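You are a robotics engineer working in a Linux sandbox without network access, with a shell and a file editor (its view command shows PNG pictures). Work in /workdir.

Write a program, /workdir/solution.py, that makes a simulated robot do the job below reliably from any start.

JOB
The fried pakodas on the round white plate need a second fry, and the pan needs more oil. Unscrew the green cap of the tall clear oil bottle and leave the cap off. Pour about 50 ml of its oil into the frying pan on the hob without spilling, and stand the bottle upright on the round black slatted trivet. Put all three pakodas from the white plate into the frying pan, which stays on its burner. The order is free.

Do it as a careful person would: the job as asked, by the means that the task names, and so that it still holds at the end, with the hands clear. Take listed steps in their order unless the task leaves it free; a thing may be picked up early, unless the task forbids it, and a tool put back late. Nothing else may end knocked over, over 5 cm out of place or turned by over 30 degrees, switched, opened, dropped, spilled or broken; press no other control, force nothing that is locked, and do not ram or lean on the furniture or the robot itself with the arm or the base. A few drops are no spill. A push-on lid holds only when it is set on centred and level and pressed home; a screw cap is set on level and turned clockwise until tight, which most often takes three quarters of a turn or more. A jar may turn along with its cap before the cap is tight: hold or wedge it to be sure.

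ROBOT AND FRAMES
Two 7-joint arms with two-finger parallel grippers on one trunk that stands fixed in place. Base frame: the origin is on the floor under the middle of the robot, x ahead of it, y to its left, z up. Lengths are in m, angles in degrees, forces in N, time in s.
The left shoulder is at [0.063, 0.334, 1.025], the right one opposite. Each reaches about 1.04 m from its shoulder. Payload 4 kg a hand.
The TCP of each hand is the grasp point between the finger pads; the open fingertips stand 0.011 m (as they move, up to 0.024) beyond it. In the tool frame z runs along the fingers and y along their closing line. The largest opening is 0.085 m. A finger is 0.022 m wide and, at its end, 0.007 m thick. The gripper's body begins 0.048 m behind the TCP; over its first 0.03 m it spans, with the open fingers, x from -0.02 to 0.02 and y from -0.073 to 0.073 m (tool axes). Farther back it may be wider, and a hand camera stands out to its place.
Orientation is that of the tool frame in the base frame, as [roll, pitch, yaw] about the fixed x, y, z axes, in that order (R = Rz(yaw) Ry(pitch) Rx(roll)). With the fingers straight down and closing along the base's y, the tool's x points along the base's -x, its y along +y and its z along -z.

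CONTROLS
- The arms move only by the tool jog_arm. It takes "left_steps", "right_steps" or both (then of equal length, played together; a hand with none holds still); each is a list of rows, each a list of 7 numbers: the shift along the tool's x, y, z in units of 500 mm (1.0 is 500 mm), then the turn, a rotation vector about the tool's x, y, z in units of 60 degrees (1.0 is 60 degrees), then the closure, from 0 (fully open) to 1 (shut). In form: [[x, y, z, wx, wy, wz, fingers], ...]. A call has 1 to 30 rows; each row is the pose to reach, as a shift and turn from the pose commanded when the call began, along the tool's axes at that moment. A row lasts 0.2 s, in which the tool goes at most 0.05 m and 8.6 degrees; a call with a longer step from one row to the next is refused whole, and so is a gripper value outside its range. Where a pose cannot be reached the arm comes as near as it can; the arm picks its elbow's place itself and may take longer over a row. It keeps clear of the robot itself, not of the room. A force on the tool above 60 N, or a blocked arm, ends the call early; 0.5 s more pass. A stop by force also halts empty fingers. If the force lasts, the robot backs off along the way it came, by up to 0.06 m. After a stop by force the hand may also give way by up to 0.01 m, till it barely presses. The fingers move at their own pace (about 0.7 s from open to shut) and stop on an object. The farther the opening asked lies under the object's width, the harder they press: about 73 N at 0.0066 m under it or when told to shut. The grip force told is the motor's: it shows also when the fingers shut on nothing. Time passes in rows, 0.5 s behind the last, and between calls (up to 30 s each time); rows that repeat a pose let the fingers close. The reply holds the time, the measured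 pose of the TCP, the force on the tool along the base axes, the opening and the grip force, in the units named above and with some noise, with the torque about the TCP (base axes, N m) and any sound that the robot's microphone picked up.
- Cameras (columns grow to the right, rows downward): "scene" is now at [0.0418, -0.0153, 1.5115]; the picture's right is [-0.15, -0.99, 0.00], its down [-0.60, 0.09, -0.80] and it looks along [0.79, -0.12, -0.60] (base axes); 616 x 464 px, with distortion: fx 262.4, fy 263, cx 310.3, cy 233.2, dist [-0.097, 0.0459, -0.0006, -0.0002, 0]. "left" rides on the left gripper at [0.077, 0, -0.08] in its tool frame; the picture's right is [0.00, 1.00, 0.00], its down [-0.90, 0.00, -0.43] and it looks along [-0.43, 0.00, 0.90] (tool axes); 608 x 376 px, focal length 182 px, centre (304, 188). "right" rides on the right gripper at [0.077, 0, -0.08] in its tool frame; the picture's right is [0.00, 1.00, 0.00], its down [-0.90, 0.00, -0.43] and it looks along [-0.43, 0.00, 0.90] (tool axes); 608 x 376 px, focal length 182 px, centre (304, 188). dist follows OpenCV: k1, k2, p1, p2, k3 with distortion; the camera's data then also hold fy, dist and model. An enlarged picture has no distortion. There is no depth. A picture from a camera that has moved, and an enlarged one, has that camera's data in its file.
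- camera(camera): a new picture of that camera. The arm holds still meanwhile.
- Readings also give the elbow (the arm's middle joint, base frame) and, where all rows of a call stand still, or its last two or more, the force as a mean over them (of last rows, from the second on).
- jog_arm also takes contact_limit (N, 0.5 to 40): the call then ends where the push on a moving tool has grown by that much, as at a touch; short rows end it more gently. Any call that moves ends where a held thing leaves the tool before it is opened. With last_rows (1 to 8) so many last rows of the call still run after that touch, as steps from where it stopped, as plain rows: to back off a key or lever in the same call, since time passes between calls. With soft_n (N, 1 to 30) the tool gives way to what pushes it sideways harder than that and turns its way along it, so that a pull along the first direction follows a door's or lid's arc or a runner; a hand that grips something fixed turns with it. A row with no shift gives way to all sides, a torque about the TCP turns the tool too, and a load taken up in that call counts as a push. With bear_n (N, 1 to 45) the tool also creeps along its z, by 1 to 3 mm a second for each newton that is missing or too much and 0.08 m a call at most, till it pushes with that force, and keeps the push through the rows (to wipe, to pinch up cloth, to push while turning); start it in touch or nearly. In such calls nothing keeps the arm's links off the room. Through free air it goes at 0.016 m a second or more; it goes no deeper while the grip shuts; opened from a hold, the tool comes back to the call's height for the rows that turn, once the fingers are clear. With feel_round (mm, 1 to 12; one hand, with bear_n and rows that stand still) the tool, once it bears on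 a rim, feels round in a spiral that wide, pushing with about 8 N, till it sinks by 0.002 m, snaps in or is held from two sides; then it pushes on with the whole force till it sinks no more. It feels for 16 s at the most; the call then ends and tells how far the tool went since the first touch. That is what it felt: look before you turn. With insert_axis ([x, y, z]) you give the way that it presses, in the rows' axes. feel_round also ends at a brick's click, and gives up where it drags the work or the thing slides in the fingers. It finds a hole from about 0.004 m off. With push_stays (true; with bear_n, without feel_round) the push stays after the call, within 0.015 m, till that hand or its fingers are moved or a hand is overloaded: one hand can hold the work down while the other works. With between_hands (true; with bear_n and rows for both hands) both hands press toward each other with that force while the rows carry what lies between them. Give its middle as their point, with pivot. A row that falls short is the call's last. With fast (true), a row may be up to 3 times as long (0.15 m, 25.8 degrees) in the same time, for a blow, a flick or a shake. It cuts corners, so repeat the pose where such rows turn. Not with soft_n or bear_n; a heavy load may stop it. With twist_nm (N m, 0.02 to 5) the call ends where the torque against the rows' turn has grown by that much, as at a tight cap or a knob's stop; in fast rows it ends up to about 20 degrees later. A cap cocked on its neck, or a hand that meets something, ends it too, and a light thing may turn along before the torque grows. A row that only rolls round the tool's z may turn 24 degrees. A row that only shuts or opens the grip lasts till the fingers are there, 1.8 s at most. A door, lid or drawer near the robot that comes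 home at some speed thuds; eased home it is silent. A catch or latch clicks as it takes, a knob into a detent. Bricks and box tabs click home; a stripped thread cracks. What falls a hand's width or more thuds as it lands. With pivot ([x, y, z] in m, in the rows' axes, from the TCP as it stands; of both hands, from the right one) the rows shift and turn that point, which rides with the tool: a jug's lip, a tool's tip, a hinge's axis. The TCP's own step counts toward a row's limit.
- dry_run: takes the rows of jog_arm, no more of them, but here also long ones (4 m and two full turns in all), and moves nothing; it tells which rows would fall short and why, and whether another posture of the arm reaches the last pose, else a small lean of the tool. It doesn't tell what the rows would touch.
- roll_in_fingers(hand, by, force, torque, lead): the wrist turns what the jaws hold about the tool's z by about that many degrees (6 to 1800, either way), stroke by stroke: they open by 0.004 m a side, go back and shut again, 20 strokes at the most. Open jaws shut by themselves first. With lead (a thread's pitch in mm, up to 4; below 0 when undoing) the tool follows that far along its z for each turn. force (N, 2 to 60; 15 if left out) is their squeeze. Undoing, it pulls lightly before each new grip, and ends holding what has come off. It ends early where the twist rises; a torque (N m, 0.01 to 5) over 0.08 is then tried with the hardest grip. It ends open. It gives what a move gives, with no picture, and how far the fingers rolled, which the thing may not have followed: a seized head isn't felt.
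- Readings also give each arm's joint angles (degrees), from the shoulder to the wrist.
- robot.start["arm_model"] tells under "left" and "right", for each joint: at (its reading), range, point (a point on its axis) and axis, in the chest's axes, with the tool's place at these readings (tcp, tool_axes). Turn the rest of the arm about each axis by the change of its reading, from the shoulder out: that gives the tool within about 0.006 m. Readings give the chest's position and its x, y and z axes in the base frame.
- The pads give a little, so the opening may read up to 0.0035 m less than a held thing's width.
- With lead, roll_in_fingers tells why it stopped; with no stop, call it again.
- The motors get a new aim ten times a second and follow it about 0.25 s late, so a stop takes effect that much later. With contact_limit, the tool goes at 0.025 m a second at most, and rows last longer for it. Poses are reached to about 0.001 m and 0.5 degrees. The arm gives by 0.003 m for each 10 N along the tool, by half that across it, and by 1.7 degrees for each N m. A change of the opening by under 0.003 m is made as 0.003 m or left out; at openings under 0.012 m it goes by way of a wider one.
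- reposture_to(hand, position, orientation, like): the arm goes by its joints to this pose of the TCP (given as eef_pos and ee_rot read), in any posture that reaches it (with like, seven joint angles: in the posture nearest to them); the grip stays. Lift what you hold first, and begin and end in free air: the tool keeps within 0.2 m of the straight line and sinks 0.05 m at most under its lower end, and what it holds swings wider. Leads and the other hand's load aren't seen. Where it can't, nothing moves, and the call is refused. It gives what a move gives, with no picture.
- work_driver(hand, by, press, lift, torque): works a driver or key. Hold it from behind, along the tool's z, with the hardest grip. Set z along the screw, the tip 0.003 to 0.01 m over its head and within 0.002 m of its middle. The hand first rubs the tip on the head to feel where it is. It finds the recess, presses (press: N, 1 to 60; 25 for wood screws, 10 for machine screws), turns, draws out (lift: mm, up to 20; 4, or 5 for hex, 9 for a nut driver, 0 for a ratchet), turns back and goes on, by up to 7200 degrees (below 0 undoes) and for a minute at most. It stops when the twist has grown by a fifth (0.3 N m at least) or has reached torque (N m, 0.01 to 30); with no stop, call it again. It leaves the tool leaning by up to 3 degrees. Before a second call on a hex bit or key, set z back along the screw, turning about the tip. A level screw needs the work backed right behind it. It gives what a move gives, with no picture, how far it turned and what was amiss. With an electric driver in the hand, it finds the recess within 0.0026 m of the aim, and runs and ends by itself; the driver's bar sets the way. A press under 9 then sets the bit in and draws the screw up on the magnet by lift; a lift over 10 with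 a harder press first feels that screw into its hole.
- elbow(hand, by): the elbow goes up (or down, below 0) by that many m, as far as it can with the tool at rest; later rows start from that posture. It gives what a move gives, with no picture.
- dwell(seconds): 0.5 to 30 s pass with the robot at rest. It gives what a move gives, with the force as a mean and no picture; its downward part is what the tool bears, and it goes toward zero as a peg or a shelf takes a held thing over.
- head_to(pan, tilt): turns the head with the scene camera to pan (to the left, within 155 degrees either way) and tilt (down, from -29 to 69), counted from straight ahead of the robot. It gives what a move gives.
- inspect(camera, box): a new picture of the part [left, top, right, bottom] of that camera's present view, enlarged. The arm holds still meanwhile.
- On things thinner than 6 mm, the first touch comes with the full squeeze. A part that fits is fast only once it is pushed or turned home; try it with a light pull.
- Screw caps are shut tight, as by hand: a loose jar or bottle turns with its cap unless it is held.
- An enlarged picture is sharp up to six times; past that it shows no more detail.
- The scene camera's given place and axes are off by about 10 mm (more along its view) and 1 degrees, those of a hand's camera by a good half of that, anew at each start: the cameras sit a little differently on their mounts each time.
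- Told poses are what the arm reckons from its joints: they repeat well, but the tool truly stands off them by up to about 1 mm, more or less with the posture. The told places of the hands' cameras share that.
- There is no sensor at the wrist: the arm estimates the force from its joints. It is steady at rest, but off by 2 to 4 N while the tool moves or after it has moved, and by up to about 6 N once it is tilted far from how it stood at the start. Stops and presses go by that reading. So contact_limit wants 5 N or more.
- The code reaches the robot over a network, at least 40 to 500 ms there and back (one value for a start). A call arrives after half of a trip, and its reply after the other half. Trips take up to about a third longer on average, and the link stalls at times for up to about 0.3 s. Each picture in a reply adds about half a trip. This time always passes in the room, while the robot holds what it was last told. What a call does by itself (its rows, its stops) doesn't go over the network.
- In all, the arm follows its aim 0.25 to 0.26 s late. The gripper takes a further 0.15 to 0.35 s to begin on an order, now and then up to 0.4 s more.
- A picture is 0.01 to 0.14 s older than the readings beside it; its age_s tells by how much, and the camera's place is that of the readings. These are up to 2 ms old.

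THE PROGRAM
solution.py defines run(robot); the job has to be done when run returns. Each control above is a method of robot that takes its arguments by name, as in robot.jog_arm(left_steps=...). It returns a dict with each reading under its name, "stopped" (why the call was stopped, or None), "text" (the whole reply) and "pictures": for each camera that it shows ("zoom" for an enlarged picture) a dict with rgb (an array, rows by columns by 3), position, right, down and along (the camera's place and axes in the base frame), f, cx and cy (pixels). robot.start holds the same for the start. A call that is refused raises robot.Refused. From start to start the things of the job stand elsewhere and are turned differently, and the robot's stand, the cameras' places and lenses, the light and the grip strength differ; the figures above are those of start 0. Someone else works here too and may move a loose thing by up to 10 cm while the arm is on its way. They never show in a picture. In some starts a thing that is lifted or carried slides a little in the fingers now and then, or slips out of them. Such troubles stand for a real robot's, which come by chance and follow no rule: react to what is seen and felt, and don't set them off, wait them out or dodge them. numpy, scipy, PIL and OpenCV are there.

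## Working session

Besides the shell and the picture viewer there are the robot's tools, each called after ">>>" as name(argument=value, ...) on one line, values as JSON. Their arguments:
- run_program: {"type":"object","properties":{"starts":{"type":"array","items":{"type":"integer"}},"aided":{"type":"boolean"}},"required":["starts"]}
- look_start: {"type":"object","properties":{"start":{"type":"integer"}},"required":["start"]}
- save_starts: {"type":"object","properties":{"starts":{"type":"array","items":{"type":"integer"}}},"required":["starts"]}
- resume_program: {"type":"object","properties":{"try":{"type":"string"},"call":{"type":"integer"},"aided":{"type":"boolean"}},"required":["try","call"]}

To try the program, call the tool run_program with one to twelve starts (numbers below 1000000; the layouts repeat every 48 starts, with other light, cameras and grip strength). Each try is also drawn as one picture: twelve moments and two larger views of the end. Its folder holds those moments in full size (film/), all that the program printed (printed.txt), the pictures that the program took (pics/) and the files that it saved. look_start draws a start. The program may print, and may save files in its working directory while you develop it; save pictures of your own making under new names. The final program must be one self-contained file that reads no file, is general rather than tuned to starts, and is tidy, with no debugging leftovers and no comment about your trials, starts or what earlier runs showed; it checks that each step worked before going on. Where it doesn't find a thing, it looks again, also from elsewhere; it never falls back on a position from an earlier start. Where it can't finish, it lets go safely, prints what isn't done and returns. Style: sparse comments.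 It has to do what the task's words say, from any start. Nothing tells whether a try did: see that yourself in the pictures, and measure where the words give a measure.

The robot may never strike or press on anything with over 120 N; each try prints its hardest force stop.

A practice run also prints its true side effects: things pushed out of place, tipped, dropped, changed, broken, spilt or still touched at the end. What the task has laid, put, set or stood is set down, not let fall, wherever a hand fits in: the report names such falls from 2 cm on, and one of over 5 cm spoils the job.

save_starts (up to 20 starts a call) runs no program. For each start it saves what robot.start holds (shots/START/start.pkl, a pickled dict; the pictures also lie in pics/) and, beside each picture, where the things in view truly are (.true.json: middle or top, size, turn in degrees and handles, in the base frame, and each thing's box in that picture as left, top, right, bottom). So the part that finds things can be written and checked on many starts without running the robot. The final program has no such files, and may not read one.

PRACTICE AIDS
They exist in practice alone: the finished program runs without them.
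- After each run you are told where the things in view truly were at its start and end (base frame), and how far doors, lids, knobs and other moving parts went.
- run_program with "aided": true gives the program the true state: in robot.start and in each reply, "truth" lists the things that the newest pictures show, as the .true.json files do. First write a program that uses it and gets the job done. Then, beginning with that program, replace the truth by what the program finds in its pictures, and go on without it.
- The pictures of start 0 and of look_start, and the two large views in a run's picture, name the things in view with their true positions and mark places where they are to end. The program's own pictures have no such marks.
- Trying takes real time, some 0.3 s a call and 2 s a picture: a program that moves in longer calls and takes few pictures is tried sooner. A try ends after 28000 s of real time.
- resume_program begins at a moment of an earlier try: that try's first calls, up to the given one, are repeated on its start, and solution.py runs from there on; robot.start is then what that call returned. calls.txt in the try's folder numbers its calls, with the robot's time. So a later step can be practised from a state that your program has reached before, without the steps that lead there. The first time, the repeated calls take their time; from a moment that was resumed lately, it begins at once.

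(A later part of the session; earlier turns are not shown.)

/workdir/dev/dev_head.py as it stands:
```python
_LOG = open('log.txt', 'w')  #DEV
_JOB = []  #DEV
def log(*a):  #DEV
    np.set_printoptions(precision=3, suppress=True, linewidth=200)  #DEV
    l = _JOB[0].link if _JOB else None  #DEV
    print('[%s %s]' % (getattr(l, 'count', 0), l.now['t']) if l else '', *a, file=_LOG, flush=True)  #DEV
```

```bash
cd /workdir/dev; cat d_job.py; cat e9.py
```

```text
# ---------------------------------------------------------------- the job

PAN_SLOTS = ((0.018, -0.03), (0.018, 0.03), (-0.035, 0.0))
CAP_GRIP = COUNTER + CAP_TOP - CAP_HEIGHT + fingertip(2 * CAP_RADIUS)
BODY_GRIP, BODY_DEPTH = 0.1, 0.002
LIP = np.array([BOTTLE_HEIGHT - BODY_GRIP, MOUTH_RADIUS, -BODY_DEPTH])
LEFT_POST, RIGHT_POST = np.array([0.45, 0.25, 1.16]), np.array([0.42, -0.42, 1.235])
POUR_YAW = -10
CAMERA_OFFSET = 0.077
FIRM = float(np.random.default_rng(list(__import__('os').urandom(4))).choice([3.5, 4.5, 5.5, 7, 9]))
DATA = []
OIL_WANTED, OIL_WEIGHT = 50.0, 0.92 * 9.81e-3


class Job:
    def __init__(self, robot):
        self.link = Link(robot)
        self.left, self.right = Arm(self.link, 'left'), Arm(self.link, 'right')
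        self.pan = self.plate = self.trivet = self.cap = None
        self.in_pan = []

    def check(self, tag, name, p, offset=(0, 0)):  #DEV
        ts = self.link.truth.get(name)  #DEV
        if p is None or not ts: return log(tag, p)  #DEV
        t = min(ts, key=lambda t: apart(t['centre'], p))  #DEV
        log(tag, p, 'err mm', ((p - t['centre'])[:2] - offset) * 1000, 'true', t['centre'], t.get('yaw'), t.get('tilt'))  #DEV

    def search(self, what, find, pics):
        """Find a thing in these pictures, else with the head turned several ways."""
        for pic in pics:
            found = find(pic)
            if found is not None:
                return found
        for pan, tilt in ((-5, 42), (-35, 48), (25, 48), (-5, 62)):
            self.link.call('head_to', pan=pan, tilt=tilt)
            found = find(self.link.picture('scene'))
            if found is not None:
                return found
        raise Unfinished(f'the {what} is not to be seen')

    def survey(self):
        self.link.call('head_to', pan=-5, tilt=42)
        self.right_views = self.right.calibrate(RIGHT_POST, 25)
        self.right.go(RIGHT_POST, tool_axes(self.right.yaw_to(RIGHT_POST), 90))
        left_views = self.left.calibrate(LEFT_POST, -35)
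        self.pan = self.search('pan', find_pan, left_views[::-1] + self.right_views[::-1])
        self.plate = self.search('white plate', find_plate, left_views)
        self.trivet = self.search('trivet', find_trivet, left_views[::-1] + self.right_views)
        self.check('pan', 'frying pan', self.pan, (0.034, 0.076)); self.check('plate', 'side plate', self.plate); self.check('trivet', 'trivet', self.trivet)  #DEV

    # -- pakodas

    def move_pakodas(self):
        for _ in range(9):
            lumps = self.pakodas_on_plate()
            if not lumps and len(self.in_pan) < 3:
                lumps = self.stray_pakodas()
            if not lumps:
                break
            if self.pick_pakoda(lumps):
                self.place_pakoda()
        if lumps or len(self.in_pan) < 3:
            raise Unfinished(f'{len(self.in_pan)} of the 3 pakodas are seen in the pan')

    def pakodas_on_plate(self):
        arm = self.left
        arm.move(at_height(self.plate, 1.05), tool_axes(arm.yaw_to(self.plate), 90), step=0.045, angle=8)
        pic = arm.look()
        self.plate = self.search('white plate', find_plate, [pic])
        lumps = [p for p, _ in find_pakodas(pic, PLATE_FLOOR + PAKODA_HALF, around(self.plate, 0.13))]
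        log('lumps', len(lumps))  #DEV
        return [p for p in lumps if apart(p, self.plate) < PLATE_RADIUS]

    def stray_pakodas(self):
        """Pakodas that lie beside the way from the plate to the pan."""
        arm = self.left
        way = self.plate + np.linspace(0, 1, 20)[:, None] * (self.pan - self.plate)
        for p, pitch in ((way[0], 90), (way[8], 70)):
            arm.move(at_height(p, 1.1), tool_axes(bearing(self.pan - self.plate), pitch))
            found = [p for p, _ in find_pakodas(arm.look(), COUNTER + PAKODA_HALF, around(way[8], 0.4))
                     if apart(way, p).min() < 0.22 and apart(p, self.pan) > PAN_RADIUS + 0.02]
            log('strays', found)  #DEV
            if found:
                return found
        self.count_in_pan(arm)
        return []

    def sight_pakoda(self, lump, within):
        found = [f for f in find_pakodas(self.left.look(), lump[2], around(lump, 0.07)) if apart(f[0], lump) < within]
        self.check(' sight', 'pakoda', found[0][0] if found else None)  #DEV
        return min(found, key=lambda f: apart(f[0], lump), default=None)

    def closing_yaw(self, lump, outlines, others):
        """The turn of the hand that shuts across the narrow side with the fingers clear of the other pakodas."""
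        def cost(yaw):
            fingers = [lump + s * 0.028 * heading(yaw + 90) for s in (-1, 1)]
            crowding = sum(max(0, 0.033 - apart(f, o)) for f in fingers for o in others)
            return np.mean([breadth(o, yaw + a) for o in outlines for a in (80, 90, 100)]) + crowding

        return min(self.left.yaw_to(lump) + np.arange(-88, 89, 4), key=cost)

    def pick_pakoda(self, lumps):
        arm = self.left
        lump, *others = sorted(lumps, key=lambda p: apart(p, self.pan))
        # Seen from straight above with the hand turned both ways, the camera's own offset cancels.
        sights = []
        for roll in (88, -88):
            R = tool_axes(arm.yaw_to(lump), 90, roll)
            arm.move(lump + 0.08 * UP - CAMERA_OFFSET * R[:, 0], R, angle=8.4)
            sights.append(self.sight_pakoda(lump, 0.025))
        if None in sights or apart(sights[0][0], sights[1][0]) > 0.02:
            return False
        (first, second), outlines = zip(*sights)
        lump = (first + second) / 2
        yaw = self.closing_yaw(lump, outlines, others)
        width = np.mean([breadth(o, yaw + 90) for o in outlines])
        self.check(' lump yaw %.0f width %.4f' % (yaw, width), 'pakoda', lump)  #DEV
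        if self.reach_round(lump, tool_axes(yaw, 90), width) and self.pinch(width):
            self.held_at = arm.axes.T @ (lump - arm.pos) * [1, 0, 1]
            if arm.move(arm.pos + 0.012 * UP, step=0.005) and arm.squeeze > FIRM / 2:
                return True
            log(' lost', arm.width, arm.squeeze)  #DEV
        arm.grip(arm.width + 0.006)
        arm.move(at_height(arm.pos, lump[2] + 0.07))
        arm.grip(OPEN)
        return False

    def reach_round(self, lump, R, width):
        """Lower the fingers on both sides of the pakoda, right down to what it lies on."""
        arm = self.left
        floor = lump[2] - PAKODA_HALF
        arm.asked = width + 0.02
        arm.move(lump + 0.042 * UP, R, angle=8.4)
        sight = self.sight_pakoda(lump, 0.012)
        if sight is None:
            return False
        arm.feel_to(at_height(lump, floor + 0.008 + fingertip(arm.asked)), R, step=0.003, limit=6)
        if self.sight_pakoda(sight[0], 0.007) is None:
            return False
        arm.asked = width + 0.008
        arm.feel_to(at_height(lump, floor - 0.003 + fingertip(arm.asked)), R, step=0.0012, limit=5)
        log(' touch %.4f' % (arm.pos[2] - fingertip(arm.width)), [apart(arm.pos + s * (arm.width / 2 + 0.004) * R[:, 1], self.plate) for s in (-1, 1)], arm.reading('wrist_force'), (arm.pos - lump) * 1000)  #DEV
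        arm.move(at_height(lump, arm.pos[2] + 0.002), R)
        return arm.pos[2] - fingertip(arm.width) < lump[2]

    def pinch(self, width):
        """Shut in small steps, so as to hold the pakoda without crushing it."""
        arm = self.left
        asked = width + 0.003
        while asked > 0.02:
            arm.grip(asked)
            log('  grip %.4f' % asked, arm.width, arm.squeeze)  #DEV
            if arm.squeeze >= FIRM:
                return True
            asked -= np.clip((FIRM + 1 - arm.squeeze) / 5000, 0.0004, 0.0012)
        return False

    def pan_poses(self):
        """The hand's pose for setting a pakoda on the next free place in the pan."""
        arm = self.left
        yaw = arm.yaw_to(self.pan)
        slots = [at_height(self.pan, PAN_FLOOR + 0.019) + a * heading(yaw) + b * heading(yaw + 90) for a, b in PAN_SLOTS]
        slot = max(slots, key=lambda s: min([0.04] + [apart(s, p) for p in self.in_pan]))
        for pitch in range(75, 29, -3):
            R = tool_axes(yaw, pitch)
            pos = slot - R @ self.held_at
            if arm.reaches(pos, R) and arm.reaches(pos + 0.06 * UP, R):
                return pos, R
        raise Unfinished('the pan is out of reach')

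    def place_pakoda(self):
        arm = self.left
        pos, R = self.pan_poses()
        back = -unit(at_height(R[:, 2], 0))
        held = (arm.move(at_height(arm.pos, PAN_RIM + 0.03), step=0.015)
                and arm.move(pos + 0.06 * UP + 0.04 * back, R, step=0.025, angle=5) and arm.squeeze > 0.7)
        log(' over pan', held, arm.width, arm.squeeze, arm.reading('joint angles'))  #DEV
        if held:
            pan = find_pan(arm.look(), around(self.pan, 0.25))
            self.check(' pan', 'frying pan', pan, (0.034, 0.076))  #DEV
            if pan is not None and apart(pan, self.pan) > 0.008:
                self.pan = pan
                pos, R = self.pan_poses()
            arm.move(pos + 0.035 * UP, R, step=0.015)
            arm.feel_to(pos, R, limit=6)
            arm.look(); log(' release', arm.pos - pos, arm.squeeze, [t['foot_top_z'] for t in self.link.truth.get('pakoda') or []])  #DEV
            arm.grip(arm.width + 0.01)
        arm.move(arm.pos + 0.05 * UP, step=0.015)
        arm.asked = OPEN
        arm.move(pos + 0.11 * UP + 0.09 * back, R)
        self.count_in_pan(arm)

    def count_in_pan(self, arm):
        pic = arm.zoom(arm.look(), self.pan, 0.12)
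        pan = find_pan(pic, around(self.pan, 0.15))
        self.pan = self.pan if pan is None else pan
        self.in_pan = [p for p, _ in find_pakodas(pic, PAN_FLOOR + 0.016, around(self.pan, 0.11)) if apart(p, self.pan) < 0.085]
        log('in pan', [(p - self.pan)[:2] * 1000 for p in self.in_pan], [(t['foot_top_z'], t['tilt']) for t in self.link.truth.get('pakoda') or []])  #DEV

    # -- getting hold of the bottle

    def cap_axes(self, cap):
        """The steepest way for the right hand to come at the cap."""
        grasp = at_height(cap, CAP_GRIP)
        for pitch in range(90, 44, -5):
            R = tool_axes(self.right.yaw_to(cap), pitch)
            if self.right.reaches(grasp, R) and self.right.reaches(grasp + 0.05 * UP, R):
                return R
        raise Unfinished('the bottle is out of reach')

    def side_yaw(self, foot):
        """The direction from which the left hand best takes a bottle that stands here, or None."""
        for yaw in (-70, -60, -80, -90, -50, -100, -110, -120):
            R = tool_axes(yaw, 0)
            grasp = foot + BODY_GRIP * UP
            back = grasp - 0.12 * R[:, 2] + 0.07 * UP
            if self.left.reaches(grasp, R) and self.left.reaches(back, R) and (back - 0.31 * R[:, 2])[0] > 0.22:
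                return yaw
        return None

    def fit_to_open(self, p):
        reach = apart(p, self.right.chain.shoulder)
        return 0.26 < reach < 0.48 and self.side_yaw(at_height(p, COUNTER)) is not None

    def sight_cap(self):
        arm = self.right
        pic = arm.look()
        cap = find_cap(pic)
        return None if cap is None else find_cap(arm.zoom(pic, cap - 0.012 * UP, 0.04), around(cap, 0.03))

    def grip_cap(self):
        """Shut the right hand on the cap of the standing bottle."""
        arm = self.right
        for _ in range(5):
            R = self.cap_axes(self.cap)
            over = at_height(self.cap, CAP_GRIP + 0.05)
            arm.move(at_height(arm.pos, max(arm.pos[2], over[2])))
            arm.move(over, R)
            sights = []
            for roll in (88, -88):
                arm.move(over, R @ turn(UP, roll), angle=8.4)
                sights.append(self.sight_cap())
                self.check(' cap', 'lid', sights[-1])  #DEV
            arm.move(over, R, angle=8.4)
            last = self.sight_cap()
            self.check(' cap', 'lid', last)  #DEV
            if last is None:
                arm.move(RIGHT_POST, tool_axes(arm.yaw_to(RIGHT_POST), 90))
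                self.cap = self.search('green cap', find_cap, [arm.look()])
                continue
            if any(s is None or apart(s, last) > 0.012 for s in sights) or apart(last, self.cap) > 0.025:
                self.cap = last
                continue
            self.cap = np.mean(sights, 0)
            grasp = at_height(self.cap, CAP_GRIP) - 0.012 * at_height(R[:, 2], 0)
            arm.move(grasp + 0.035 * UP, R)
            if arm.feel_to(grasp, R):
                last = self.sight_cap()
                self.check(' cap down', 'lid', last)  #DEV
                if last is not None and apart(last, self.cap) < 0.006:
                    arm.settle(grasp, R)
                    arm.grip(0)
                    log(' cap grip', arm.width, arm.squeeze, R[2, 2])  #DEV
                    if abs(arm.width - 2 * CAP_RADIUS) < 0.005:
                        return
                    arm.grip(OPEN)
        raise Unfinished('the right hand got no hold of the cap')

    def bring_bottle_near(self):
        """Leave the right hand upright on the cap, with the bottle where both hands can work on it."""
        arm = self.right
        self.cap = self.search('green cap', find_cap, [arm.look()] + self.right_views)
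        self.check('cap', 'lid', self.cap)  #DEV
        for _ in range(4):
            self.grip_cap()
            if arm.axes[2, 2] < -0.999 and self.fit_to_open(self.cap):
                return
            self.trivet = self.search('trivet', find_trivet, [arm.look()])
            points, room = bare_worktop(self.right_views + [arm.look()], self.cap, self.trivet)
            points = points[(room > 0.055) & (apart(points, arm.chain.shoulder) < 0.455)]
            spot = next((p for p in points[np.argsort(apart(points, self.cap))][:150] if self.fit_to_open(p)), None)
            if spot is None:
                raise Unfinished('there is no free place to open the bottle')
            shift = at_height(spot - self.cap, 0)
            log('carry', self.cap, 'to', spot)  #DEV
            clear = apart(self.cap + np.linspace(0, 1, 20)[:, None] * shift, self.trivet).min() > TRIVET_RADIUS + 0.05
            start = arm.pos
            lift = (0.012 if clear else 0.035) * UP
            if arm.move(start + lift, step=0.005) and arm.move(start + lift + shift, step=0.012):
                arm.set_down(start[2])
            self.cap = self.cap + at_height(arm.pos - start, 0)
            log(' set', arm.pos - start)  #DEV
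            arm.grip(OPEN)
            arm.move(arm.pos + 0.05 * UP, step=0.015)
        raise Unfinished('the bottle could not be brought within reach of both hands')

    def grip_body(self):
        """Turn the bottle by its cap till a flat side faces the left hand, and shut that hand on it."""
        left, right = self.left, self.right
        foot = at_height(right.pos, COUNTER)
        yaw = self.side_yaw(foot)
        R = tool_axes(yaw, 0)
        grasp = foot + BODY_GRIP * UP + BODY_DEPTH * R[:, 2]
        view = grasp - 0.12 * R[:, 2] + 0.07 * UP
        left.go(self.side_post(), tool_axes(-80, 0))
        left.move(view, R)
        for _ in range(4):
            pic = left.look()
            pic = left.zoom(pic, foot + 0.09 * UP, 0.075)
            log('true yaw', self.link.truth['sunflower oil bottle'], foot)  #DEV
            facing = self.link.truth['sunflower oil bottle'][0]['yaw']
            DATA.append(dict(tag='label', pic=pic, foot=foot, truth=self.link.truth['sunflower oil bottle'][0]))  #DEV
            import pickle; pickle.dump(DATA, open('pour.pkl', 'wb'))  #DEV
            skew = wrap(yaw - facing, 90)
            if abs(skew) < 2:
                break
            right.move(right.pos, turn(UP, skew) @ right.axes, angle=4)
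        left.move(grasp - 0.06 * R[:, 2], R, step=0.02)
        left.settle(grasp - 0.06 * R[:, 2], R)
        left.look()  #DEV
        if not left.feel_to(grasp, R):
            raise Unfinished('blocked')
        left.grip(0)
        left.look(); log('body', left.width, left.squeeze, self.link.truth['sunflower oil bottle'], left.pos - grasp)  #DEV

    def side_post(self):
        return np.array([0.5, 0.0, 1.08])

    # -- the cap

    def take_cap_off(self):
        arm = self.right
        bottle = at_height(arm.pos, COUNTER)
        start = arm.pos
        for _ in range(3):
            reply = self.link.call('roll_in_fingers', hand='right', by=-720, force=40, torque=2.0, lead=-3)
            log('roll', arm.pos - start, arm.width, arm.squeeze, self.left.width, arm.reading('joint angles'))  #DEV
            if 'come off' in reply['text']:
                break
        arm.asked = 0
        if not arm.feel_to(start + 0.04 * UP, limit=12) or abs(arm.width - 2 * CAP_RADIUS) > 0.005:
            raise Unfinished('the cap did not come off')
        points, room = bare_worktop(self.right_views, bottle, self.trivet)
        reach = apart(points, arm.chain.shoulder)
        away = (points - bottle) @ self.left.axes[:, 2]
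        fit = (room > 0.04) & (apart(points, bottle) > 0.18) & (away > 0.08) & (apart(points, self.trivet) > 0.25) & (reach > 0.3) & (reach < 0.6)
        if not fit.any():
            raise Unfinished('there is no free place for the cap')
        spot = points[fit][np.argmin(apart(points[fit], bottle) - 2 * np.minimum(room[fit], 0.09))]
        log('cap spot', spot)  #DEV
        down = at_height(spot, COUNTER + fingertip(2 * CAP_RADIUS))
        R = tool_axes(arm.yaw_to(spot), 90)
        arm.move(at_height(bottle + 0.6 * (spot - bottle), arm.pos[2]), R, angle=8)
        arm.move(down + 0.22 * UP, R)
        arm.move(down + 0.015 * UP, R)
        arm.set_down(down[2])
        arm.look(); log('cap down', arm.pos - down, arm.width, self.link.truth.get('lid'))  #DEV
        arm.grip(0.06)
        arm.move(down + 0.22 * UP, R)
        arm.grip(OPEN)

    # -- pouring

    def pour_pose(self, tilt):
        """The left hand's pose with the bottle's lip over the pan, as low as is safe at this tilt."""
        R = tool_axes(POUR_YAW, 0, tilt)
        along = np.linspace(0, BOTTLE_HEIGHT, 28)
        side = np.c_[along - BODY_GRIP, np.interp(along, [0.19, 0.245], [BOTTLE_HALF, CAP_RADIUS]), 0 * along]
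        hand = [[x, y, z] for x in (-0.015, 0.015) for y, z in ((0.05, 0.01), (0.075, -0.04))]
        rim = (np.vstack([side, hand]) - LIP) @ R.T
        target = self.pan + 0.012 * heading(POUR_YAW + 90)
        floor = np.interp(apart(target + rim, self.pan), [PAN_RADIUS + 0.02, PAN_RADIUS + 0.06], [PAN_RIM, GRATE])
        return at_height(target, (floor - rim[:, 2]).max() + np.interp(tilt, [0, 60], [0.055, 0.025])) - R @ LIP, R

    def tilt_to(self, start, end, rate=4.0):
        n = int(np.ceil(abs(end - start) / rate))
        return self.left.play([self.pour_pose(a) for a in np.linspace(start, end, n + 1)[1:]])

    def carry_to_pan(self):
        arm = self.left
        pos, R = self.pour_pose(0)
        arm.move(arm.pos + 0.02 * UP, step=0.006)
        arm.move(at_height(arm.pos, pos[2]), step=0.015)
        arm.move(pos, R, step=0.02, angle=3)
        arm.look(); log('at pan', arm.pos - pos, arm.width, self.link.truth['sunflower oil bottle'], arm.reading('joint angles'))  #DEV

    def weigh(self):
        """The time and the upward force on the resting left hand, in ml of oil."""
        reply = self.link.call('dwell', seconds=0.8)
        return reply['t'] - 0.9, reply['left_mean force'][2] / OIL_WEIGHT

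    def pour(self):
        arm = self.left
        def shot(tag):
            n = self.link.call('inspect', camera='left', box=[205, 90, 448, 240])
            DATA.append(dict(tag=tag, t=n['t'], pic=n['pictures']['zoom'], pos=arm.pos, R=arm.axes, mount=arm.mount, truth=self.link.truth.get('sunflower oil bottle'), width=arm.width))
        def weigh():
            s = self.weigh()
            DATA.append(dict(tag='w', t=s[0], ml=s[1], R=arm.axes, moment=arm.reading('moment')))
            return s
        def step(tilt):
            t0 = self.link.now['t']
            arm.play([self.pour_pose(tilt)])
            DATA.append(dict(tag='step', t0=t0, t=self.link.now['t'], tilt=tilt))
        DATA.append(dict(tag='full', pic=arm.look()))
        shot('upright')
        tilt = 66
        self.tilt_to(0, tilt)
        shot('dry')
        for d in (0, 1.3, -1.3):
            if d: arm.move(arm.pos, arm.axes @ turn(UP, d))
            log('roll', d, np.degrees(np.arccos(arm.axes[2, 0])), [np.round(self.weigh(), 1) for _ in range(2)], arm.reading('joint angles'))
        tilts = []
        while tilt < 110:
            tilt += 4.0 if tilt < 77 else 1.5
            tilts.append(tilt)
            step(tilt)
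            shot('dry')
            samples = [weigh(), weigh()]
            while len(samples) < 5 and samples[-1][1] - samples[0][1] > 0.9 * (samples[-1][0] - samples[0][0]):
                shot('wet')
                samples.append(weigh())
                if samples[-1][1] - samples[0][1] > 12: break
            shot('dry')
            log('tilt %.1f %.2f' % (tilt, np.degrees(np.arccos(arm.axes[2, 0]))), np.round(np.array(samples) - samples[0], 1).tolist())
            if samples[-1][1] - samples[0][1] > 12:
                break
        while len(samples) < 8 and samples[-1][1] - samples[0][1] < 30:
            samples.append(weigh()); shot('wet')
        log('wet', np.round(np.array(samples) - samples[0], 1).tolist())
        step(tilts[-4]); shot('after')
        self.right.zoom(self.right.look(), self.pan + 0.06 * UP, 0.16); shot('after')
        self.tilt_to(tilts[-4], 0, 6)
        shot('upright')
        import pickle; pickle.dump(DATA, open('pour.pkl', 'wb'))

    # -- the trivet

    def stand_bottle(self):
        arm, eye = self.left, self.right
        self.trivet = self.search('trivet', find_trivet, [eye.look()])
        self.check('trivet', 'trivet', self.trivet)  #DEV
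        yaw = self.side_yaw(self.trivet)
        if yaw is None:
            raise Unfinished('the trivet is out of reach')
        R = tool_axes(yaw, 0)
        down = self.trivet + BODY_GRIP * UP + BODY_DEPTH * R[:, 2]
        arm.move(at_height(down, arm.pos[2]), R, step=0.02, angle=3)
        arm.move(down + 0.025 * UP, R, step=0.015)
        arm.settle(down + 0.025 * UP, R)
        self.check('hover trivet', 'trivet', find_trivet(eye.zoom(eye.look(), self.trivet, 0.17), around(self.trivet, 0.22)))  #DEV
        if not arm.set_down(down[2]):
            raise Unfinished('the bottle found no footing on the trivet')
        arm.look(); log('stood', arm.pos - down, self.link.truth['sunflower oil bottle'])  #DEV
        arm.grip(OPEN)
        arm.move(arm.pos - 0.07 * R[:, 2], step=0.006)
        arm.move(down - 0.15 * R[:, 2] + 0.04 * UP, R)
        arm.look(); eye.look(); log('end', self.link.truth['sunflower oil bottle'], self.trivet)  #DEV




def run(robot):
    import traceback
    job = Job(robot); _JOB.append(job)
    log('FIRM', FIRM)
    job.survey()
    try:
        job.move_pakodas()
    except Exception:
        log(traceback.format_exc())
    job.left.go(LEFT_POST, tool_axes(-12, 90))
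    job.bring_bottle_near()
    job.grip_body()
    job.take_cap_off()
    job.right.go(RIGHT_POST, tool_axes(35, 60))
    job.carry_to_pan()
    job.pour()
    job.stand_bottle()
```

```bash
cd /workdir/dev; cat b_see.py; cat lib.py; cat e10.py; cat data.py
```

```text
# ---------------------------------------------------------------- pictures

def project(pic, points):
    d = np.asarray(points, float) - pic['position']
    z = np.maximum(d @ pic['along'], 1e-3)
    x, y = d @ pic['right'] / z, d @ pic['down'] / z
    if pic.get('dist') is not None:
        k1, k2, p1, p2, k3 = pic['dist']
        r = x * x + y * y
        s = 1 + r * (k1 + r * (k2 + r * k3))
        x, y = x * s + 2 * p1 * x * y + p2 * (r + 2 * x * x), y * s + p1 * (r + 2 * y * y) + 2 * p2 * x * y
    return np.stack([pic['cx'] + pic['f'] * x, pic['cy'] + pic.get('fy', pic['f']) * y], -1)


def rays(pic, pixels):
    xy = (np.asarray(pixels, float) - [pic['cx'], pic['cy']]) / [pic['f'], pic.get('fy', pic['f'])]
    if pic.get('dist') is not None:
        xy = cv2.undistortPoints(xy.reshape(-1, 1, 2), np.eye(3), np.array(pic['dist'], float)).reshape(xy.shape)
    return unit(xy[..., :1] * pic['right'] + xy[..., 1:] * pic['down'] + pic['along'])


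def on_level(pic, pixels, z):
    d = rays(pic, pixels)
    return pic['position'] + d * (z - pic['position'][2]) / d[..., 2:]


def sample(pic, points):
    """The colours at a grid of points in the room, and which of the points lie in the picture."""
    uv = (project(pic, points) - 0.5).astype(np.float32)
    h, w = pic['rgb'].shape[:2]
    seen = (unit(points - pic['position']) @ pic['along'] > 0.35) & (uv >= 0).all(-1) & (uv <= [w - 1, h - 1]).all(-1)
    uv[~seen] = 0
    rgb = cv2.remap(pic['rgb'].astype(np.float32), uv[..., 0], uv[..., 1], cv2.INTER_LINEAR)
    return rgb * seen[..., None], seen


def clear_of_hand(pic, points):
    """False where a hand camera's own open fingers can hide these points."""
    d = points - pic['position']
    z = np.maximum(d @ pic['along'], 1e-3)
    return d @ pic['down'] / z < np.where(np.abs(d @ pic['right'] / z) < 0.2, 0.5, 0.08)


class Plan:
    """A picture redrawn as seen from straight above, true to scale at height z."""

    def __init__(self, pic, z, area, cell=0.002):
        x, y = np.meshgrid(np.arange(area[0], area[1], cell), np.arange(area[2], area[3], cell), indexing='ij')
        self.points = np.stack([x, y, np.full_like(x, z)], -1)
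        self.cell = cell
        self.rgb, self.seen = sample(pic, self.points)
        self.grey = self.rgb.mean(-1)

    def offsets(self, radius):
        n = int(radius / self.cell) + 1
        g = np.arange(-n, n + 1) * self.cell
        return np.meshgrid(g, g, indexing='ij')

    def ring(self, inner, outer):
        r = np.hypot(*self.offsets(outer))
        return np.clip((outer - r) / self.cell + 0.5, 0, 1) * np.clip((r - inner) / self.cell + 0.5, 0, 1)

    def mean_over(self, image, inner, outer):
        k = self.ring(inner, outer)
        return correlate(image, k / k.sum())

    def peak(self, score, least):
        i, j = np.unravel_index(np.argmax(score), score.shape)
        if not score[i, j] >= least:
            return None
        near = np.s_[max(i - 2, 0):i + 3, max(j - 2, 0):j + 3]
        weight = np.clip(score[near] - 0.85 * score[i, j], 0, None)[..., None]
        return (self.points[near] * weight).sum((0, 1)) / weight.sum()


def correlate(image, kernel):
    return cv2.filter2D(image.astype(np.float32), -1, kernel.astype(np.float32), borderType=cv2.BORDER_CONSTANT)


def morph(mask, operation, size):
    return cv2.morphologyEx(mask.astype(np.uint8), operation, cv2.getStructuringElement(cv2.MORPH_ELLIPSE, (size, size)))


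def blobs(mask):
    """The convex outline and the pixel count of each patch that is wholly in the picture."""
    count, labels, stats, _ = cv2.connectedComponentsWithStats(mask.astype(np.uint8))
    h, w = mask.shape
    for k in range(1, count):
        x, y, dx, dy, filled = stats[k]
        if filled >= 6 and x > 0 and y > 0 and x + dx < w and y + dy < h:
            rows, cols = np.nonzero(labels[y:y + dy, x:x + dx] == k)
            corners = [np.c_[cols + x + i, rows + y + j] for i in (0.15, 0.85) for j in (0.15, 0.85)]
            yield cv2.convexHull(np.vstack(corners).astype(np.float32))[:, 0], filled


def middle(outline):
    m = cv2.moments(cv2.convexHull(outline.astype(np.float32)))
    return np.array([m['m10'], m['m01']]) / m['m00'], m['m00']


def yellowness(rgb):
    return (np.minimum(rgb[..., 0], rgb[..., 1]) - rgb[..., 2]) / (rgb.max(-1) + 30)


def greenness(rgb):
    r, g, b = np.moveaxis(rgb, -1, 0)
    return (g - np.maximum(r, 0.2 * r + 0.8 * b)) / (g + 20)


# ---------------------------------------------------------------- hand camera mounts

def remounted(pic, error):
    """The picture with its camera shifted (m) and turned (rad) by error, in the camera's own axes."""
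    u, _, v = np.linalg.svd(np.column_stack([pic['right'], pic['down'], pic['along']]))
    right, down, along = (u @ v @ Rot.from_rotvec(error[3:]).as_matrix()).T
    return dict(pic, position=pic['position'] + u @ v @ error[:3], right=right, down=down, along=along)


def shared_points(a, b):
    """The pixels of the same spots on the worktop in two pictures of a hand camera."""
    plans = [Plan(p, COUNTER + 0.01, around((a['position'] + b['position']) / 2, 0.5)) for p in (a, b)]
    mask = np.logical_and.reduce([plan.seen & clear_of_hand(p, plan.points) for plan, p in zip(plans, (a, b))])
    images = []
    for plan in plans:
        g = cv2.GaussianBlur(np.log(plan.grey + 20), (0, 0), 1)
        images.append(np.clip(128 + 120 * (g - cv2.GaussianBlur(g, (0, 0), 10)), 0, 255).astype(np.uint8))
    first = cv2.goodFeaturesToTrack(images[0], 150, 0.01, 8, mask=morph(mask, cv2.MORPH_ERODE, 17), blockSize=7)
    if first is None:
        return np.zeros((0, 2)), np.zeros((0, 2))
    second, ok, _ = cv2.calcOpticalFlowPyrLK(*images, first, None, winSize=(15, 15), maxLevel=3)
    back, ok_back, _ = cv2.calcOpticalFlowPyrLK(*images[::-1], second, None, winSize=(15, 15), maxLevel=3)
    good = (ok & ok_back).ravel().astype(bool) & (np.linalg.norm(back - first, axis=-1).ravel() < 0.3)
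    origin, cell = plans[0].points[0, 0], plans[0].cell
    return [project(p, origin + np.c_[q[good, 0, ::-1], np.zeros(good.sum())] * cell) for p, q in ((a, first), (b, second))]


def mount_error(pics):
    """How a hand camera truly sits: such that its rays to the same spots meet."""
    pairs = [(i, j, *shared_points(pics[i], pics[j])) for i in range(len(pics)) for j in range(i)]
    likely = np.r_[[0.004] * 3, [0.007] * 3]

    def misses(x):
        fixed = [remounted(p, x * likely) for p in pics]
        out = [0.3 * x]
        for i, j, u, v in pairs:
            across = np.cross(fixed[j]['position'] - fixed[i]['position'], rays(fixed[i], u))
            out.append(np.sum(unit(across) * rays(fixed[j], v), -1) / 0.002)
        return np.concatenate(out)

    x = np.zeros(6)
    for loss in ('soft_l1', 'cauchy'):
        x = least_squares(misses, x, loss=loss, bounds=(-4, 4)).x
    return x * likely


# ---------------------------------------------------------------- finding things

def find_trivet(pic, area=WORKTOP):
    plan = Plan(pic, TRIVET_TOP, area)
    g = np.log(plan.grey + 15)
    g = np.clip(g - cv2.GaussianBlur(g, (0, 0), 8), -0.5, 0.5)
    radius = TRIVET_RADIUS - 0.002
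    disc = plan.ring(-1, radius)
    x, y = plan.offsets(radius)
    best = np.zeros_like(g)
    for a in np.radians(np.arange(0, 180, 4)):
        k = np.where(np.hypot(x, y) > radius - 0.007, 1, np.cos(2 * np.pi * (x * np.cos(a) + y * np.sin(a)) / SLAT_PITCH))
        k = disc * (k - (k * disc).sum() / disc.sum())
        best = np.maximum(best, correlate(g, k / np.sqrt((k * k).sum() * disc.sum())))
    return plan.peak(best / np.sqrt(np.maximum(plan.mean_over(g * g, -1, radius), 1e-3)), 0.55)


def find_pan(pic, area=HOB):
    plan = Plan(pic, PAN_RIM, area)
    g = np.log(plan.grey + 15)
    ridge = np.clip((g - cv2.morphologyEx(g, cv2.MORPH_OPEN, np.ones((9, 9), np.uint8))) / 0.4, 0, 1)
    rim = plan.mean_over(ridge, PAN_RADIUS - 0.002, PAN_RADIUS + 0.002) - plan.mean_over(ridge, 0.07, PAN_RADIUS - 0.01)
    return plan.peak(rim, 0.4)


def find_plate(pic, area=WORKTOP):
    plan = Plan(pic, PLATE_RIM, area)
    white = np.clip((plan.rgb.min(-1) - 90) / 60, 0, 1)
    inside = plan.mean_over(white, PLATE_RADIUS - 0.015, PLATE_RADIUS)
    return plan.peak(inside - plan.mean_over(white, PLATE_RADIUS, PLATE_RADIUS + 0.015), 0.6)


def find_green(pic, top, bottom, area):
    """Where a green cylinder as wide as the cap stands that reaches from bottom to top: its top's middle."""
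    circle = np.array([heading(a) for a in range(0, 360, 10)]) * CAP_RADIUS
    half = (top - bottom) / 2
    shape = np.vstack([circle, circle * 0.96 - 2 * half * UP])
    green = greenness(cv2.GaussianBlur(pic['rgb'].astype(np.float32), (0, 0), 0.8)) > 0.1
    best, found = 0.5, None
    for outline, _ in blobs(morph(green, cv2.MORPH_CLOSE, 5)):
        centre, size = middle(outline)
        p = on_level(pic, centre, top - half)
        if (p - pic['position']) @ pic['along'] < 0.05 or not (area[0] < p[0] < area[1] and area[2] < p[1] < area[3]):
            continue
        guess = p + half * UP
        for _ in range(3):
            expected, expected_size = middle(project(pic, guess + shape))
            guess = guess + p - on_level(pic, expected, p[2])
        if abs(np.log(size / expected_size)) < best:
            best, found = abs(np.log(size / expected_size)), guess
    return found


def find_cap(pic, area=WORKTOP):
    return find_green(pic, COUNTER + CAP_TOP, COUNTER + CAP_TOP - 0.025, area)


def breadth(outline, yaw):
    return np.ptp(outline @ heading(yaw)[:2])


def find_pakodas(pic, z, area):
    """The middle and outline of each golden lump of a pakoda's size, taken to lie at height z."""
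    plan = Plan(pic, z, area, 0.001)
    gold = (yellowness(cv2.GaussianBlur(plan.rgb, (0, 0), 1.2)) > 0.09) & (plan.grey > 70)
    gold = morph(morph(gold, cv2.MORPH_CLOSE, 7), cv2.MORPH_OPEN, 13)
    nearest_core = cv2.distanceTransformWithLabels(1 - morph(gold, cv2.MORPH_ERODE, 25), cv2.DIST_L2, 3)[1]
    found = []
    for outline, filled in blobs(gold & (morph(nearest_core, cv2.MORPH_GRADIENT, 3) == 0)):
        outline = outline[:, ::-1] - 0.5
        widths = [breadth(outline, yaw) for yaw in range(0, 180, 15)]
        if 20 < min(widths) and max(widths) < 60 and filled > 0.55 * min(widths) * max(widths):
            origin = plan.points[0, 0]
            found.append((origin + np.r_[middle(outline)[0], 0] * plan.cell, origin[:2] + outline * plan.cell))
    return found


def bare_worktop(pics, bottle, trivet):
    """Points on the worktop, and how far the bare surface reaches round each."""
    plans = [Plan(p, COUNTER, WORKTOP, 0.005) for p in pics]
    points = plans[0].points
    beside = (apart(points, bottle) > 0.06) & (apart(points, bottle) < 0.15)
    dark, seen = [], []
    for pic, plan in zip(pics, plans):
        seen.append(plan.seen & clear_of_hand(pic, points))
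        grey = cv2.medianBlur(plan.grey, 3)
        dark.append(seen[-1] & (grey < 1.6 * np.percentile(grey[seen[-1] & beside], 30) + 12)
                    if (seen[-1] & beside).sum() > 100 else seen[-1] & False)
    share = np.sum(dark, (0, 2)) / np.maximum(np.sum(seen, (0, 2)), 1)
    front_edge = np.argmax(share[2:] - share[:-2]) + 1
    bare = (np.any(dark, 0) | (apart(points, bottle) < 0.06)) & (apart(points, trivet) > TRIVET_RADIUS)
    bare[:front_edge + 1] = False
    log('front edge', points[front_edge, 0, 0])  #DEV
    labels = cv2.connectedComponents(morph(bare, cv2.MORPH_OPEN, 7))[1]
    bare = labels == np.argmax(np.bincount(labels.ravel(), labels.ravel() > 0))
    room = cv2.distanceTransform(np.pad(bare, 1).astype(np.uint8), cv2.DIST_L2, 5)[1:-1, 1:-1] * plans[0].cell
    return points[::2, ::2].reshape(-1, 3), room[::2, ::2].ravel()


import os
os.chdir('/tmp')
exec(open('/workdir/dev/a_geo.py').read()+open('/workdir/dev/dev_head.py').read()+open('/workdir/dev/b_see.py').read())
def log(*a): print(*a)
from data import *
import glob
np.set_printoptions(precision=3,suppress=True,linewidth=200)


def run(robot):
    job = Job(robot); _JOB.append(job)
    arm = job.left
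    arm.grip(0.056)
    R = arm.axes
    arm.move(arm.pos + 0.06 * UP)
    spot = np.array([0.63, 0.07, 0.92])
    arm.move(at_height(spot, 0.96), R)
    for w in (0.056, 0.034):
        arm.move(at_height(spot, 0.90), R)
        arm.grip(w)
        for z in np.arange(0.897, 0.88, -0.001):
            arm.move(at_height(spot, z), R)
            r = job.link.call('dwell', seconds=0.5)
            log(w, '%.4f' % z, arm.pos[2], arm.width, r['left_mean force'])
            if r['left_mean force'][2] > 9: break
    arm.move(at_height(spot, 0.96), R)
import pickle,json,numpy as np,cv2
from PIL import Image
def start(s):
    d=pickle.load(open(f'/workdir/shots/{s}/start.pkl','rb')); T={}
    for c in ('scene','left','right'):
        for t in json.load(open(f'/workdir/shots/{s}/pics/000_{c}.true.json'))['things']:
            if 'centre' in t and t['centre'] not in [u['centre'] for u in T.get(t['name'],[])]: T.setdefault(t['name'],[]).append(t)
    return d,T
def load(png):
    p=json.load(open(png[:-4]+'.json'))
    p={k:(np.array(v) if isinstance(v,list) else v) for k,v in p.items()}
    p['rgb']=np.array(Image.open(png).convert('RGB')); return p
def sheet(ims,cols,out='/workdir/pics/m.png',sc=1):
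    ims=[np.dstack([i]*3) if i.ndim==2 else i for i in ims]
    h=max(i.shape[0] for i in ims); w=max(i.shape[1] for i in ims)
    W=np.zeros((h*((len(ims)+cols-1)//cols),w*cols,3),np.uint8)
    for k,i in enumerate(ims): W[h*(k//cols):h*(k//cols)+i.shape[0],w*(k%cols):w*(k%cols)+i.shape[1]]=np.clip(i,0,255)
    if sc!=1: W=cv2.resize(W,None,fx=sc,fy=sc,interpolation=cv2.INTER_AREA if sc<1 else cv2.INTER_CUBIC)
    Image.fromarray(W).save(out)
```

```bash
cd /workdir/dev; cat mock.py; ls ../runs | tail -30; nproc; free -g
```

```text
import os,sys,traceback,numpy as np
os.environ['OMP_NUM_THREADS']='1'
os.chdir('/tmp'); sys.path.insert(0,'/workdir/dev')
from data import start
from scipy.spatial.transform import Rotation as Rot
class Refused(Exception): pass
# bottle model
g=np.arange(-0.039,0.0391,0.001); zz=np.arange(0.004,0.273,0.002)
X,Y,Z=np.meshgrid(g,g,zz,indexing='ij')
half=np.interp(Z,[0.185,0.245],[0.0385,0.0125]); rad=np.interp(Z,[0.185,0.21,0.245],[0.02,0.0277,0.0125])
ins=np.hypot(np.maximum(abs(X)-half+rad,0),np.maximum(abs(Y)-half+rad,0))<rad
Yi,Zi=Y[ins],Z[ins]
TS=np.arange(50,130,1.0)
VRET=np.array([(((Zi-0.273)*np.cos(np.radians(t))-(Yi-0.0125)*np.sin(np.radians(t)))<0).sum()*0.002 for t in TS])
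VRET=np.convolve(np.pad(VRET,1,'reflect',reflect_type='odd'),[.25,.5,.25],'valid')
class Mock:
    Refused=Refused
    def __init__(s,n,S,seed=0,V=None):
        s.rng=np.random.default_rng(n+1000*seed); s.S=S
        d,T=start(n); s.start=d; s.t=0; s.lat=s.rng.uniform(0.04,0.5); s.warn=[]
        c=lambda k:np.array(T[k][0]['centre'],float)
        s.pan=S['at_height'](c('frying pan')+[0.034,0.076,0],S['PAN_RIM']); s.plate=S['at_height'](s.pan+[-0.328,0.28,0],0.89)
        s.bottle=S['at_height'](c('sunflower oil bottle'),0.87); s.byaw=T['sunflower oil bottle'][0]['yaw']
        s.trivet=S['at_height'](c('trivet'),0.888) if 'trivet' in T else next(t for t in (S['find_trivet0'](d['pictures'][k]) for k in ('left','right','scene')) if t is not None)
        s.pak=[S['at_height'](s.plate+o,0.8885) for o in ([-.025,.04,0],[-.025,-.04,0],[.04,0,0])]
        s.ch={h:S['Chain'](d['arm_model'][h],np.array(d['chest position']),d['chest axes']) for h in ('left','right')}
        s.p={h:np.array(d[h+'_eef_pos']) for h in s.ch}; s.R={h:Rot.from_euler('xyz',d[h+'_ee_rot'],degrees=True).as_matrix() for h in s.ch}
        s.q={h:np.array(d[h+'_joint angles'],float) for h in s.ch}
        s.w={h:0.085 for h in s.ch}; s.f={h:0 for h in s.ch}; s.held={h:None for h in s.ch}
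        s.capoff=False; s.cap=None; s.V=s.V0=V or s.rng.uniform(250,600); s.bias=0; s.drift=0; s.terr=0; s.calls=0; s.pics=0; s.tpour=None
        s.k=s.rng.uniform(0.7,1.4); s.tiltlag=0
    def tick(s,dt):
        n=max(1,int(dt/0.05)); acc=[]
        for _ in range(n):
            if s.held['left'] and s.held['left'][0]=='bottle':
                tilt=np.degrees(np.arccos(min(1,s.R['left'][2,0])))+s.terr
                s.tiltlag+=(tilt-s.tiltlag)*min(1,dt/n/0.25)
                ex=s.V-np.interp(s.tiltlag,TS,VRET,left=1e4)
                if ex>0:
                    s.V-=s.k*6.6*(ex/55)**1.5*dt/n
                    s.tpour=s.tpour or s.t
            s.drift+=-s.drift*dt/n/60+s.rng.normal()*0.008*np.sqrt(dt/n); s.t+=dt/n
            acc.append((s.V0-s.V)*0.92*9.81e-3+s.bias+s.drift)
        return np.mean(acc)
    def reply(s,stopped=None,**k):
        s.calls+=1
        r=dict(t=round(s.t,1),stopped=stopped,text='',pictures={}); r.update(k)
        for h in s.ch:
            r.update({h+'_eef_pos':s.p[h].round(4).tolist(),h+'_ee_rot':Rot.from_matrix(s.R[h]).as_euler('xyz',degrees=True).round(2).tolist(),h+'_grip_width':s.w[h],h+'_gripper_force':s.f[h],h+'_joint angles':s.q[h].round(1).tolist(),h+'_wrist_force':[0,0,0],h+'_moment':[0,0,0]})
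        r['truth']=[dict(name='sunflower oil bottle',centre=(s.bottle+[0,0,0.136]).tolist(),yaw=s.byaw)]
        s.tick(s.lat*s.rng.uniform(1,1.5))
        return r
    def follow(s,h,p,R):
        ch=s.ch[h]; q=s.q[h].copy(); lo,hi=np.array(s.start['arm_model'][h]['range'],float).T
        for i in range(12):
            P,Q,pts,ax=ch.forward(q); miss=np.r_[p-P,0.3*Rot.from_matrix(R@Q.T).as_rotvec()]
            if np.linalg.norm(miss)<3e-4: break
            J=np.vstack([np.cross(ax,P-pts).T,0.3*ax.T]); q=np.clip(q+np.degrees(J.T@np.linalg.solve(J@J.T+1e-4*np.eye(6),miss)),lo,hi)
        if np.linalg.norm(miss)>2e-3 or np.abs(q-s.q[h]).max()>25 or (np.minimum(q-lo,hi-q)<1).any():
            f=[x.name for x in traceback.extract_stack() if 'solution' in x.filename]
            s.warn.append(('/'.join(f[1:-2]),h,p.round(2).tolist(),q.round().astype(int).tolist(),round(np.linalg.norm(miss),3)))
        s.q[h]=q; s.set(h,p,R)
    def set(s,h,p,R):
        k=s.held[h]
        if k:
            if k[0]=='pak': s.pak[k[1]]=p+R@k[2]
            elif k[0]=='cap' and s.capoff: s.cap=p+R@k[2]
            else:
                s.bottle=p+R@k[2]; s.byaw+=np.degrees(Rot.from_matrix(R@s.R[h].T).as_rotvec()[2])
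        s.p[h],s.R[h]=p,R
    def grip(s,h,w):
        p,R=s.p[h],s.R[h]; obj=None
        for i,k in enumerate(s.pak):
            if np.linalg.norm(k-p)<0.025: obj=('pak',i,R.T@(k-p)); size=0.032
        if np.linalg.norm(s.bottle+[0,0,0.28]-p)<0.02 and not s.capoff: obj=('cap',0,R.T@(s.bottle-p)); size=0.036
        if s.capoff and np.linalg.norm(s.cap-p)<0.03: obj=('cap',0,R.T@(s.cap-p)); size=0.036
        if s.held[h] and s.held[h][0]=='bottle' or np.linalg.norm(s.bottle+[0,0,0.1]-p)<0.02: obj=('bottle',0,R.T@(s.bottle-p)); size=0.075
        if obj and w<size: s.held[h]=obj; s.w[h]=size; s.f[h]=min(73,(size-w)*(4000 if obj[0]=='pak' else 11000))
        else: s.held[h]=None; s.w[h]=w; s.f[h]=0
    def floor(s,h,p):
        k=s.held[h]
        if k and (k[0]=='bottle' or k[0]=='cap' and not s.capoff):
            b=p+s.R[h]@k[2]; return b[2]<(0.888 if np.linalg.norm((b-s.trivet)[:2])<0.09 else 0.87)-0.0005
        return p[2]-0.0225<(0.878 if np.linalg.norm((p-s.plate)[:2])<0.1 else 0.87)
    def jog_arm(s,left_steps=None,right_steps=None,contact_limit=None,**k):
        h='left' if left_steps else 'right'; rows=np.array(left_steps or right_steps)
        assert 1<=len(rows)<=30 and np.isfinite(rows).all() and (0<=rows[:,6]).all() and (rows[:,6]<=1).all()
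        p0,R0=s.p[h].copy(),s.R[h].copy(); a,A=p0,R0; poses=[]
        for r in rows:
            p,R=p0+R0@r[:3]*0.5,R0@Rot.from_rotvec(r[3:6]*60,degrees=True).as_matrix()
            if np.linalg.norm(p-a)>0.05 or np.degrees(Rot.from_matrix(A.T@R).magnitude())>8.6: raise Refused('row too long %.3f %.1f'%(np.linalg.norm(p-a),np.degrees(Rot.from_matrix(A.T@R).magnitude())))
            a,A=p,R; poses.append((p,R,r[6]))
        stopped=None
        for p,R,c in poses:
            if s.floor(h,p):
                if not contact_limit: s.warn.append(('rammed',h,p))
                stopped='contact'; break
            dt=max(0.2,np.linalg.norm(p-s.p[h])/0.025 if contact_limit else 0)
            if np.linalg.norm(p-s.p[h])>1e-4: s.bias=s.rng.normal()*0.5; s.terr=s.rng.normal()*0.25
            s.follow(h,p,R); s.grip(h,0.085*(1-c)); s.tick(dt)
        s.tick(0.5)
        return s.reply(stopped)
    def reposture_to(s,hand,position,orientation,like):
        s.q[hand]=np.array(like); s.set(hand,np.array(position),Rot.from_euler('xyz',orientation,degrees=True).as_matrix()); s.tick(3.5); return s.reply()
    def pic(s,camera):
        s.pics+=1; p=dict(s.start['pictures'][camera]); p['hand']=camera
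        if camera!='scene':
            R=s.R[camera]; p.update(position=s.p[camera]+R@[0.077,0,-0.08],right=R[:,1],down=R@[-.9,0,-.43],along=R@[-.43,0,.9])
        return p
    def camera(s,camera): return s.reply(pictures={camera:s.pic(camera)})
    def inspect(s,camera,box):
        assert 0<=box[0]<box[2]<=616 and 0<=box[1]<box[3]<=464,box
        return s.reply(pictures={'zoom':s.pic(camera)})
    def head_to(s,pan,tilt): return s.reply()
    def dwell(s,seconds):
        m=s.tick(seconds); s.tick(0.5); return s.reply(**{'left_mean force':[0,0,round(m+s.rng.normal()*0.008,2)]})
    def roll_in_fingers(s,hand,**k):
        s.capoff=True; s.cap=s.bottle+[0,0,0.267]; s.held[hand]=('cap',0,s.R[hand].T@(s.cap-s.p[hand])); s.tick(40); return s.reply(text='it has come off its thread and is still held')
def one(n,seed=0,V=None):
    S={}; exec(compile(open('/workdir/solution.py').read(),'solution.py','exec'),S)
    S['find_trivet0']=S['find_trivet']; m=Mock(n,S,seed,V)
    ins=lambda p,a:a is None or a[0]<p[0]<a[1] and a[2]<p[1]<a[3]
    ell=np.c_[0.0155*np.cos(np.arange(0,6.3,.3)),0.018*np.sin(np.arange(0,6.3,.3))]
    def bare(pics,bottle,trivet):
        x,y=np.meshgrid(np.arange(0.2,0.8,0.01),np.arange(-0.8,0.55,0.01),indexing='ij'); P=np.c_[x.ravel(),y.ravel(),np.full(x.size,0.87)]
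        return P,np.min([P[:,0]-(m.pan[0]-0.478),m.pan[0]-0.21-P[:,0],S['apart'](P,trivet)-0.09,S['apart'](P,m.plate)-0.1,P[:,1]+0.8],0)
    S.update(find_pan=lambda *a,**k:m.pan.copy(),find_plate=lambda *a,**k:m.plate.copy(),find_trivet=lambda *a,**k:m.trivet.copy(),mount_error=lambda p:np.zeros(6),bare_worktop=bare,
      find_cap=lambda p,a=None:m.bottle+[0,0,0.276],find_pakodas=lambda p,z,a:[(S['at_height'](k,z),k[:2]+ell) for k in m.pak if ins(k,a)])
    if os.path.exists('/workdir/dev/mock_extra.py'): exec(open('/workdir/dev/mock_extra.py').read())
    err=''
    try: S['run'](m)
    except Exception: err=traceback.format_exc()[-420:]
    return n,m,err
def line(n):
    n,m,err=one(n)
    w={}
    for x in m.warn: w.setdefault(x[0],x)
    return '%d t %.0f after pour %.0f calls %d pics %d V0 %.0f poured %.1f inpan %d off %.3f %s %s'%(n,m.t,m.t-(m.tpour or m.t),m.calls,m.pics,m.V0,m.V0-m.V,sum(np.linalg.norm((k-m.pan)[:2])<0.07 for k in m.pak),np.linalg.norm(m.bottle-m.trivet),list(w.values()) or '',err)
if __name__=='__main__':
    import multiprocessing,warnings; warnings.simplefilter('ignore')
    if len(sys.argv)==1: print(dict(zip(TS[10:50:3].astype(int).tolist(),VRET[10:50:3].round().tolist())))
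    with multiprocessing.Pool(2) as P:
        for l in P.imap(line,list(map(int,sys.argv[1:])) or range(48)): print(l,flush=True)
002_start1
005_start8
006_start8
007_start8
008_start8
009_start8
010_start8
011_start8
012_start1
013_start14
013_start2
013_start24
013_start30
014_start30
015_start30
016_start30
017_start1
017_start18
017_start2
017_start24
017_start26
017_start3
017_start33
017_start40
017_start45
017_start47
017_start5
017_start8
2
               total        used        free      shared  buff/cache   available
Mem:               3           0           3           0           0           3
Swap:              0           0           0
```

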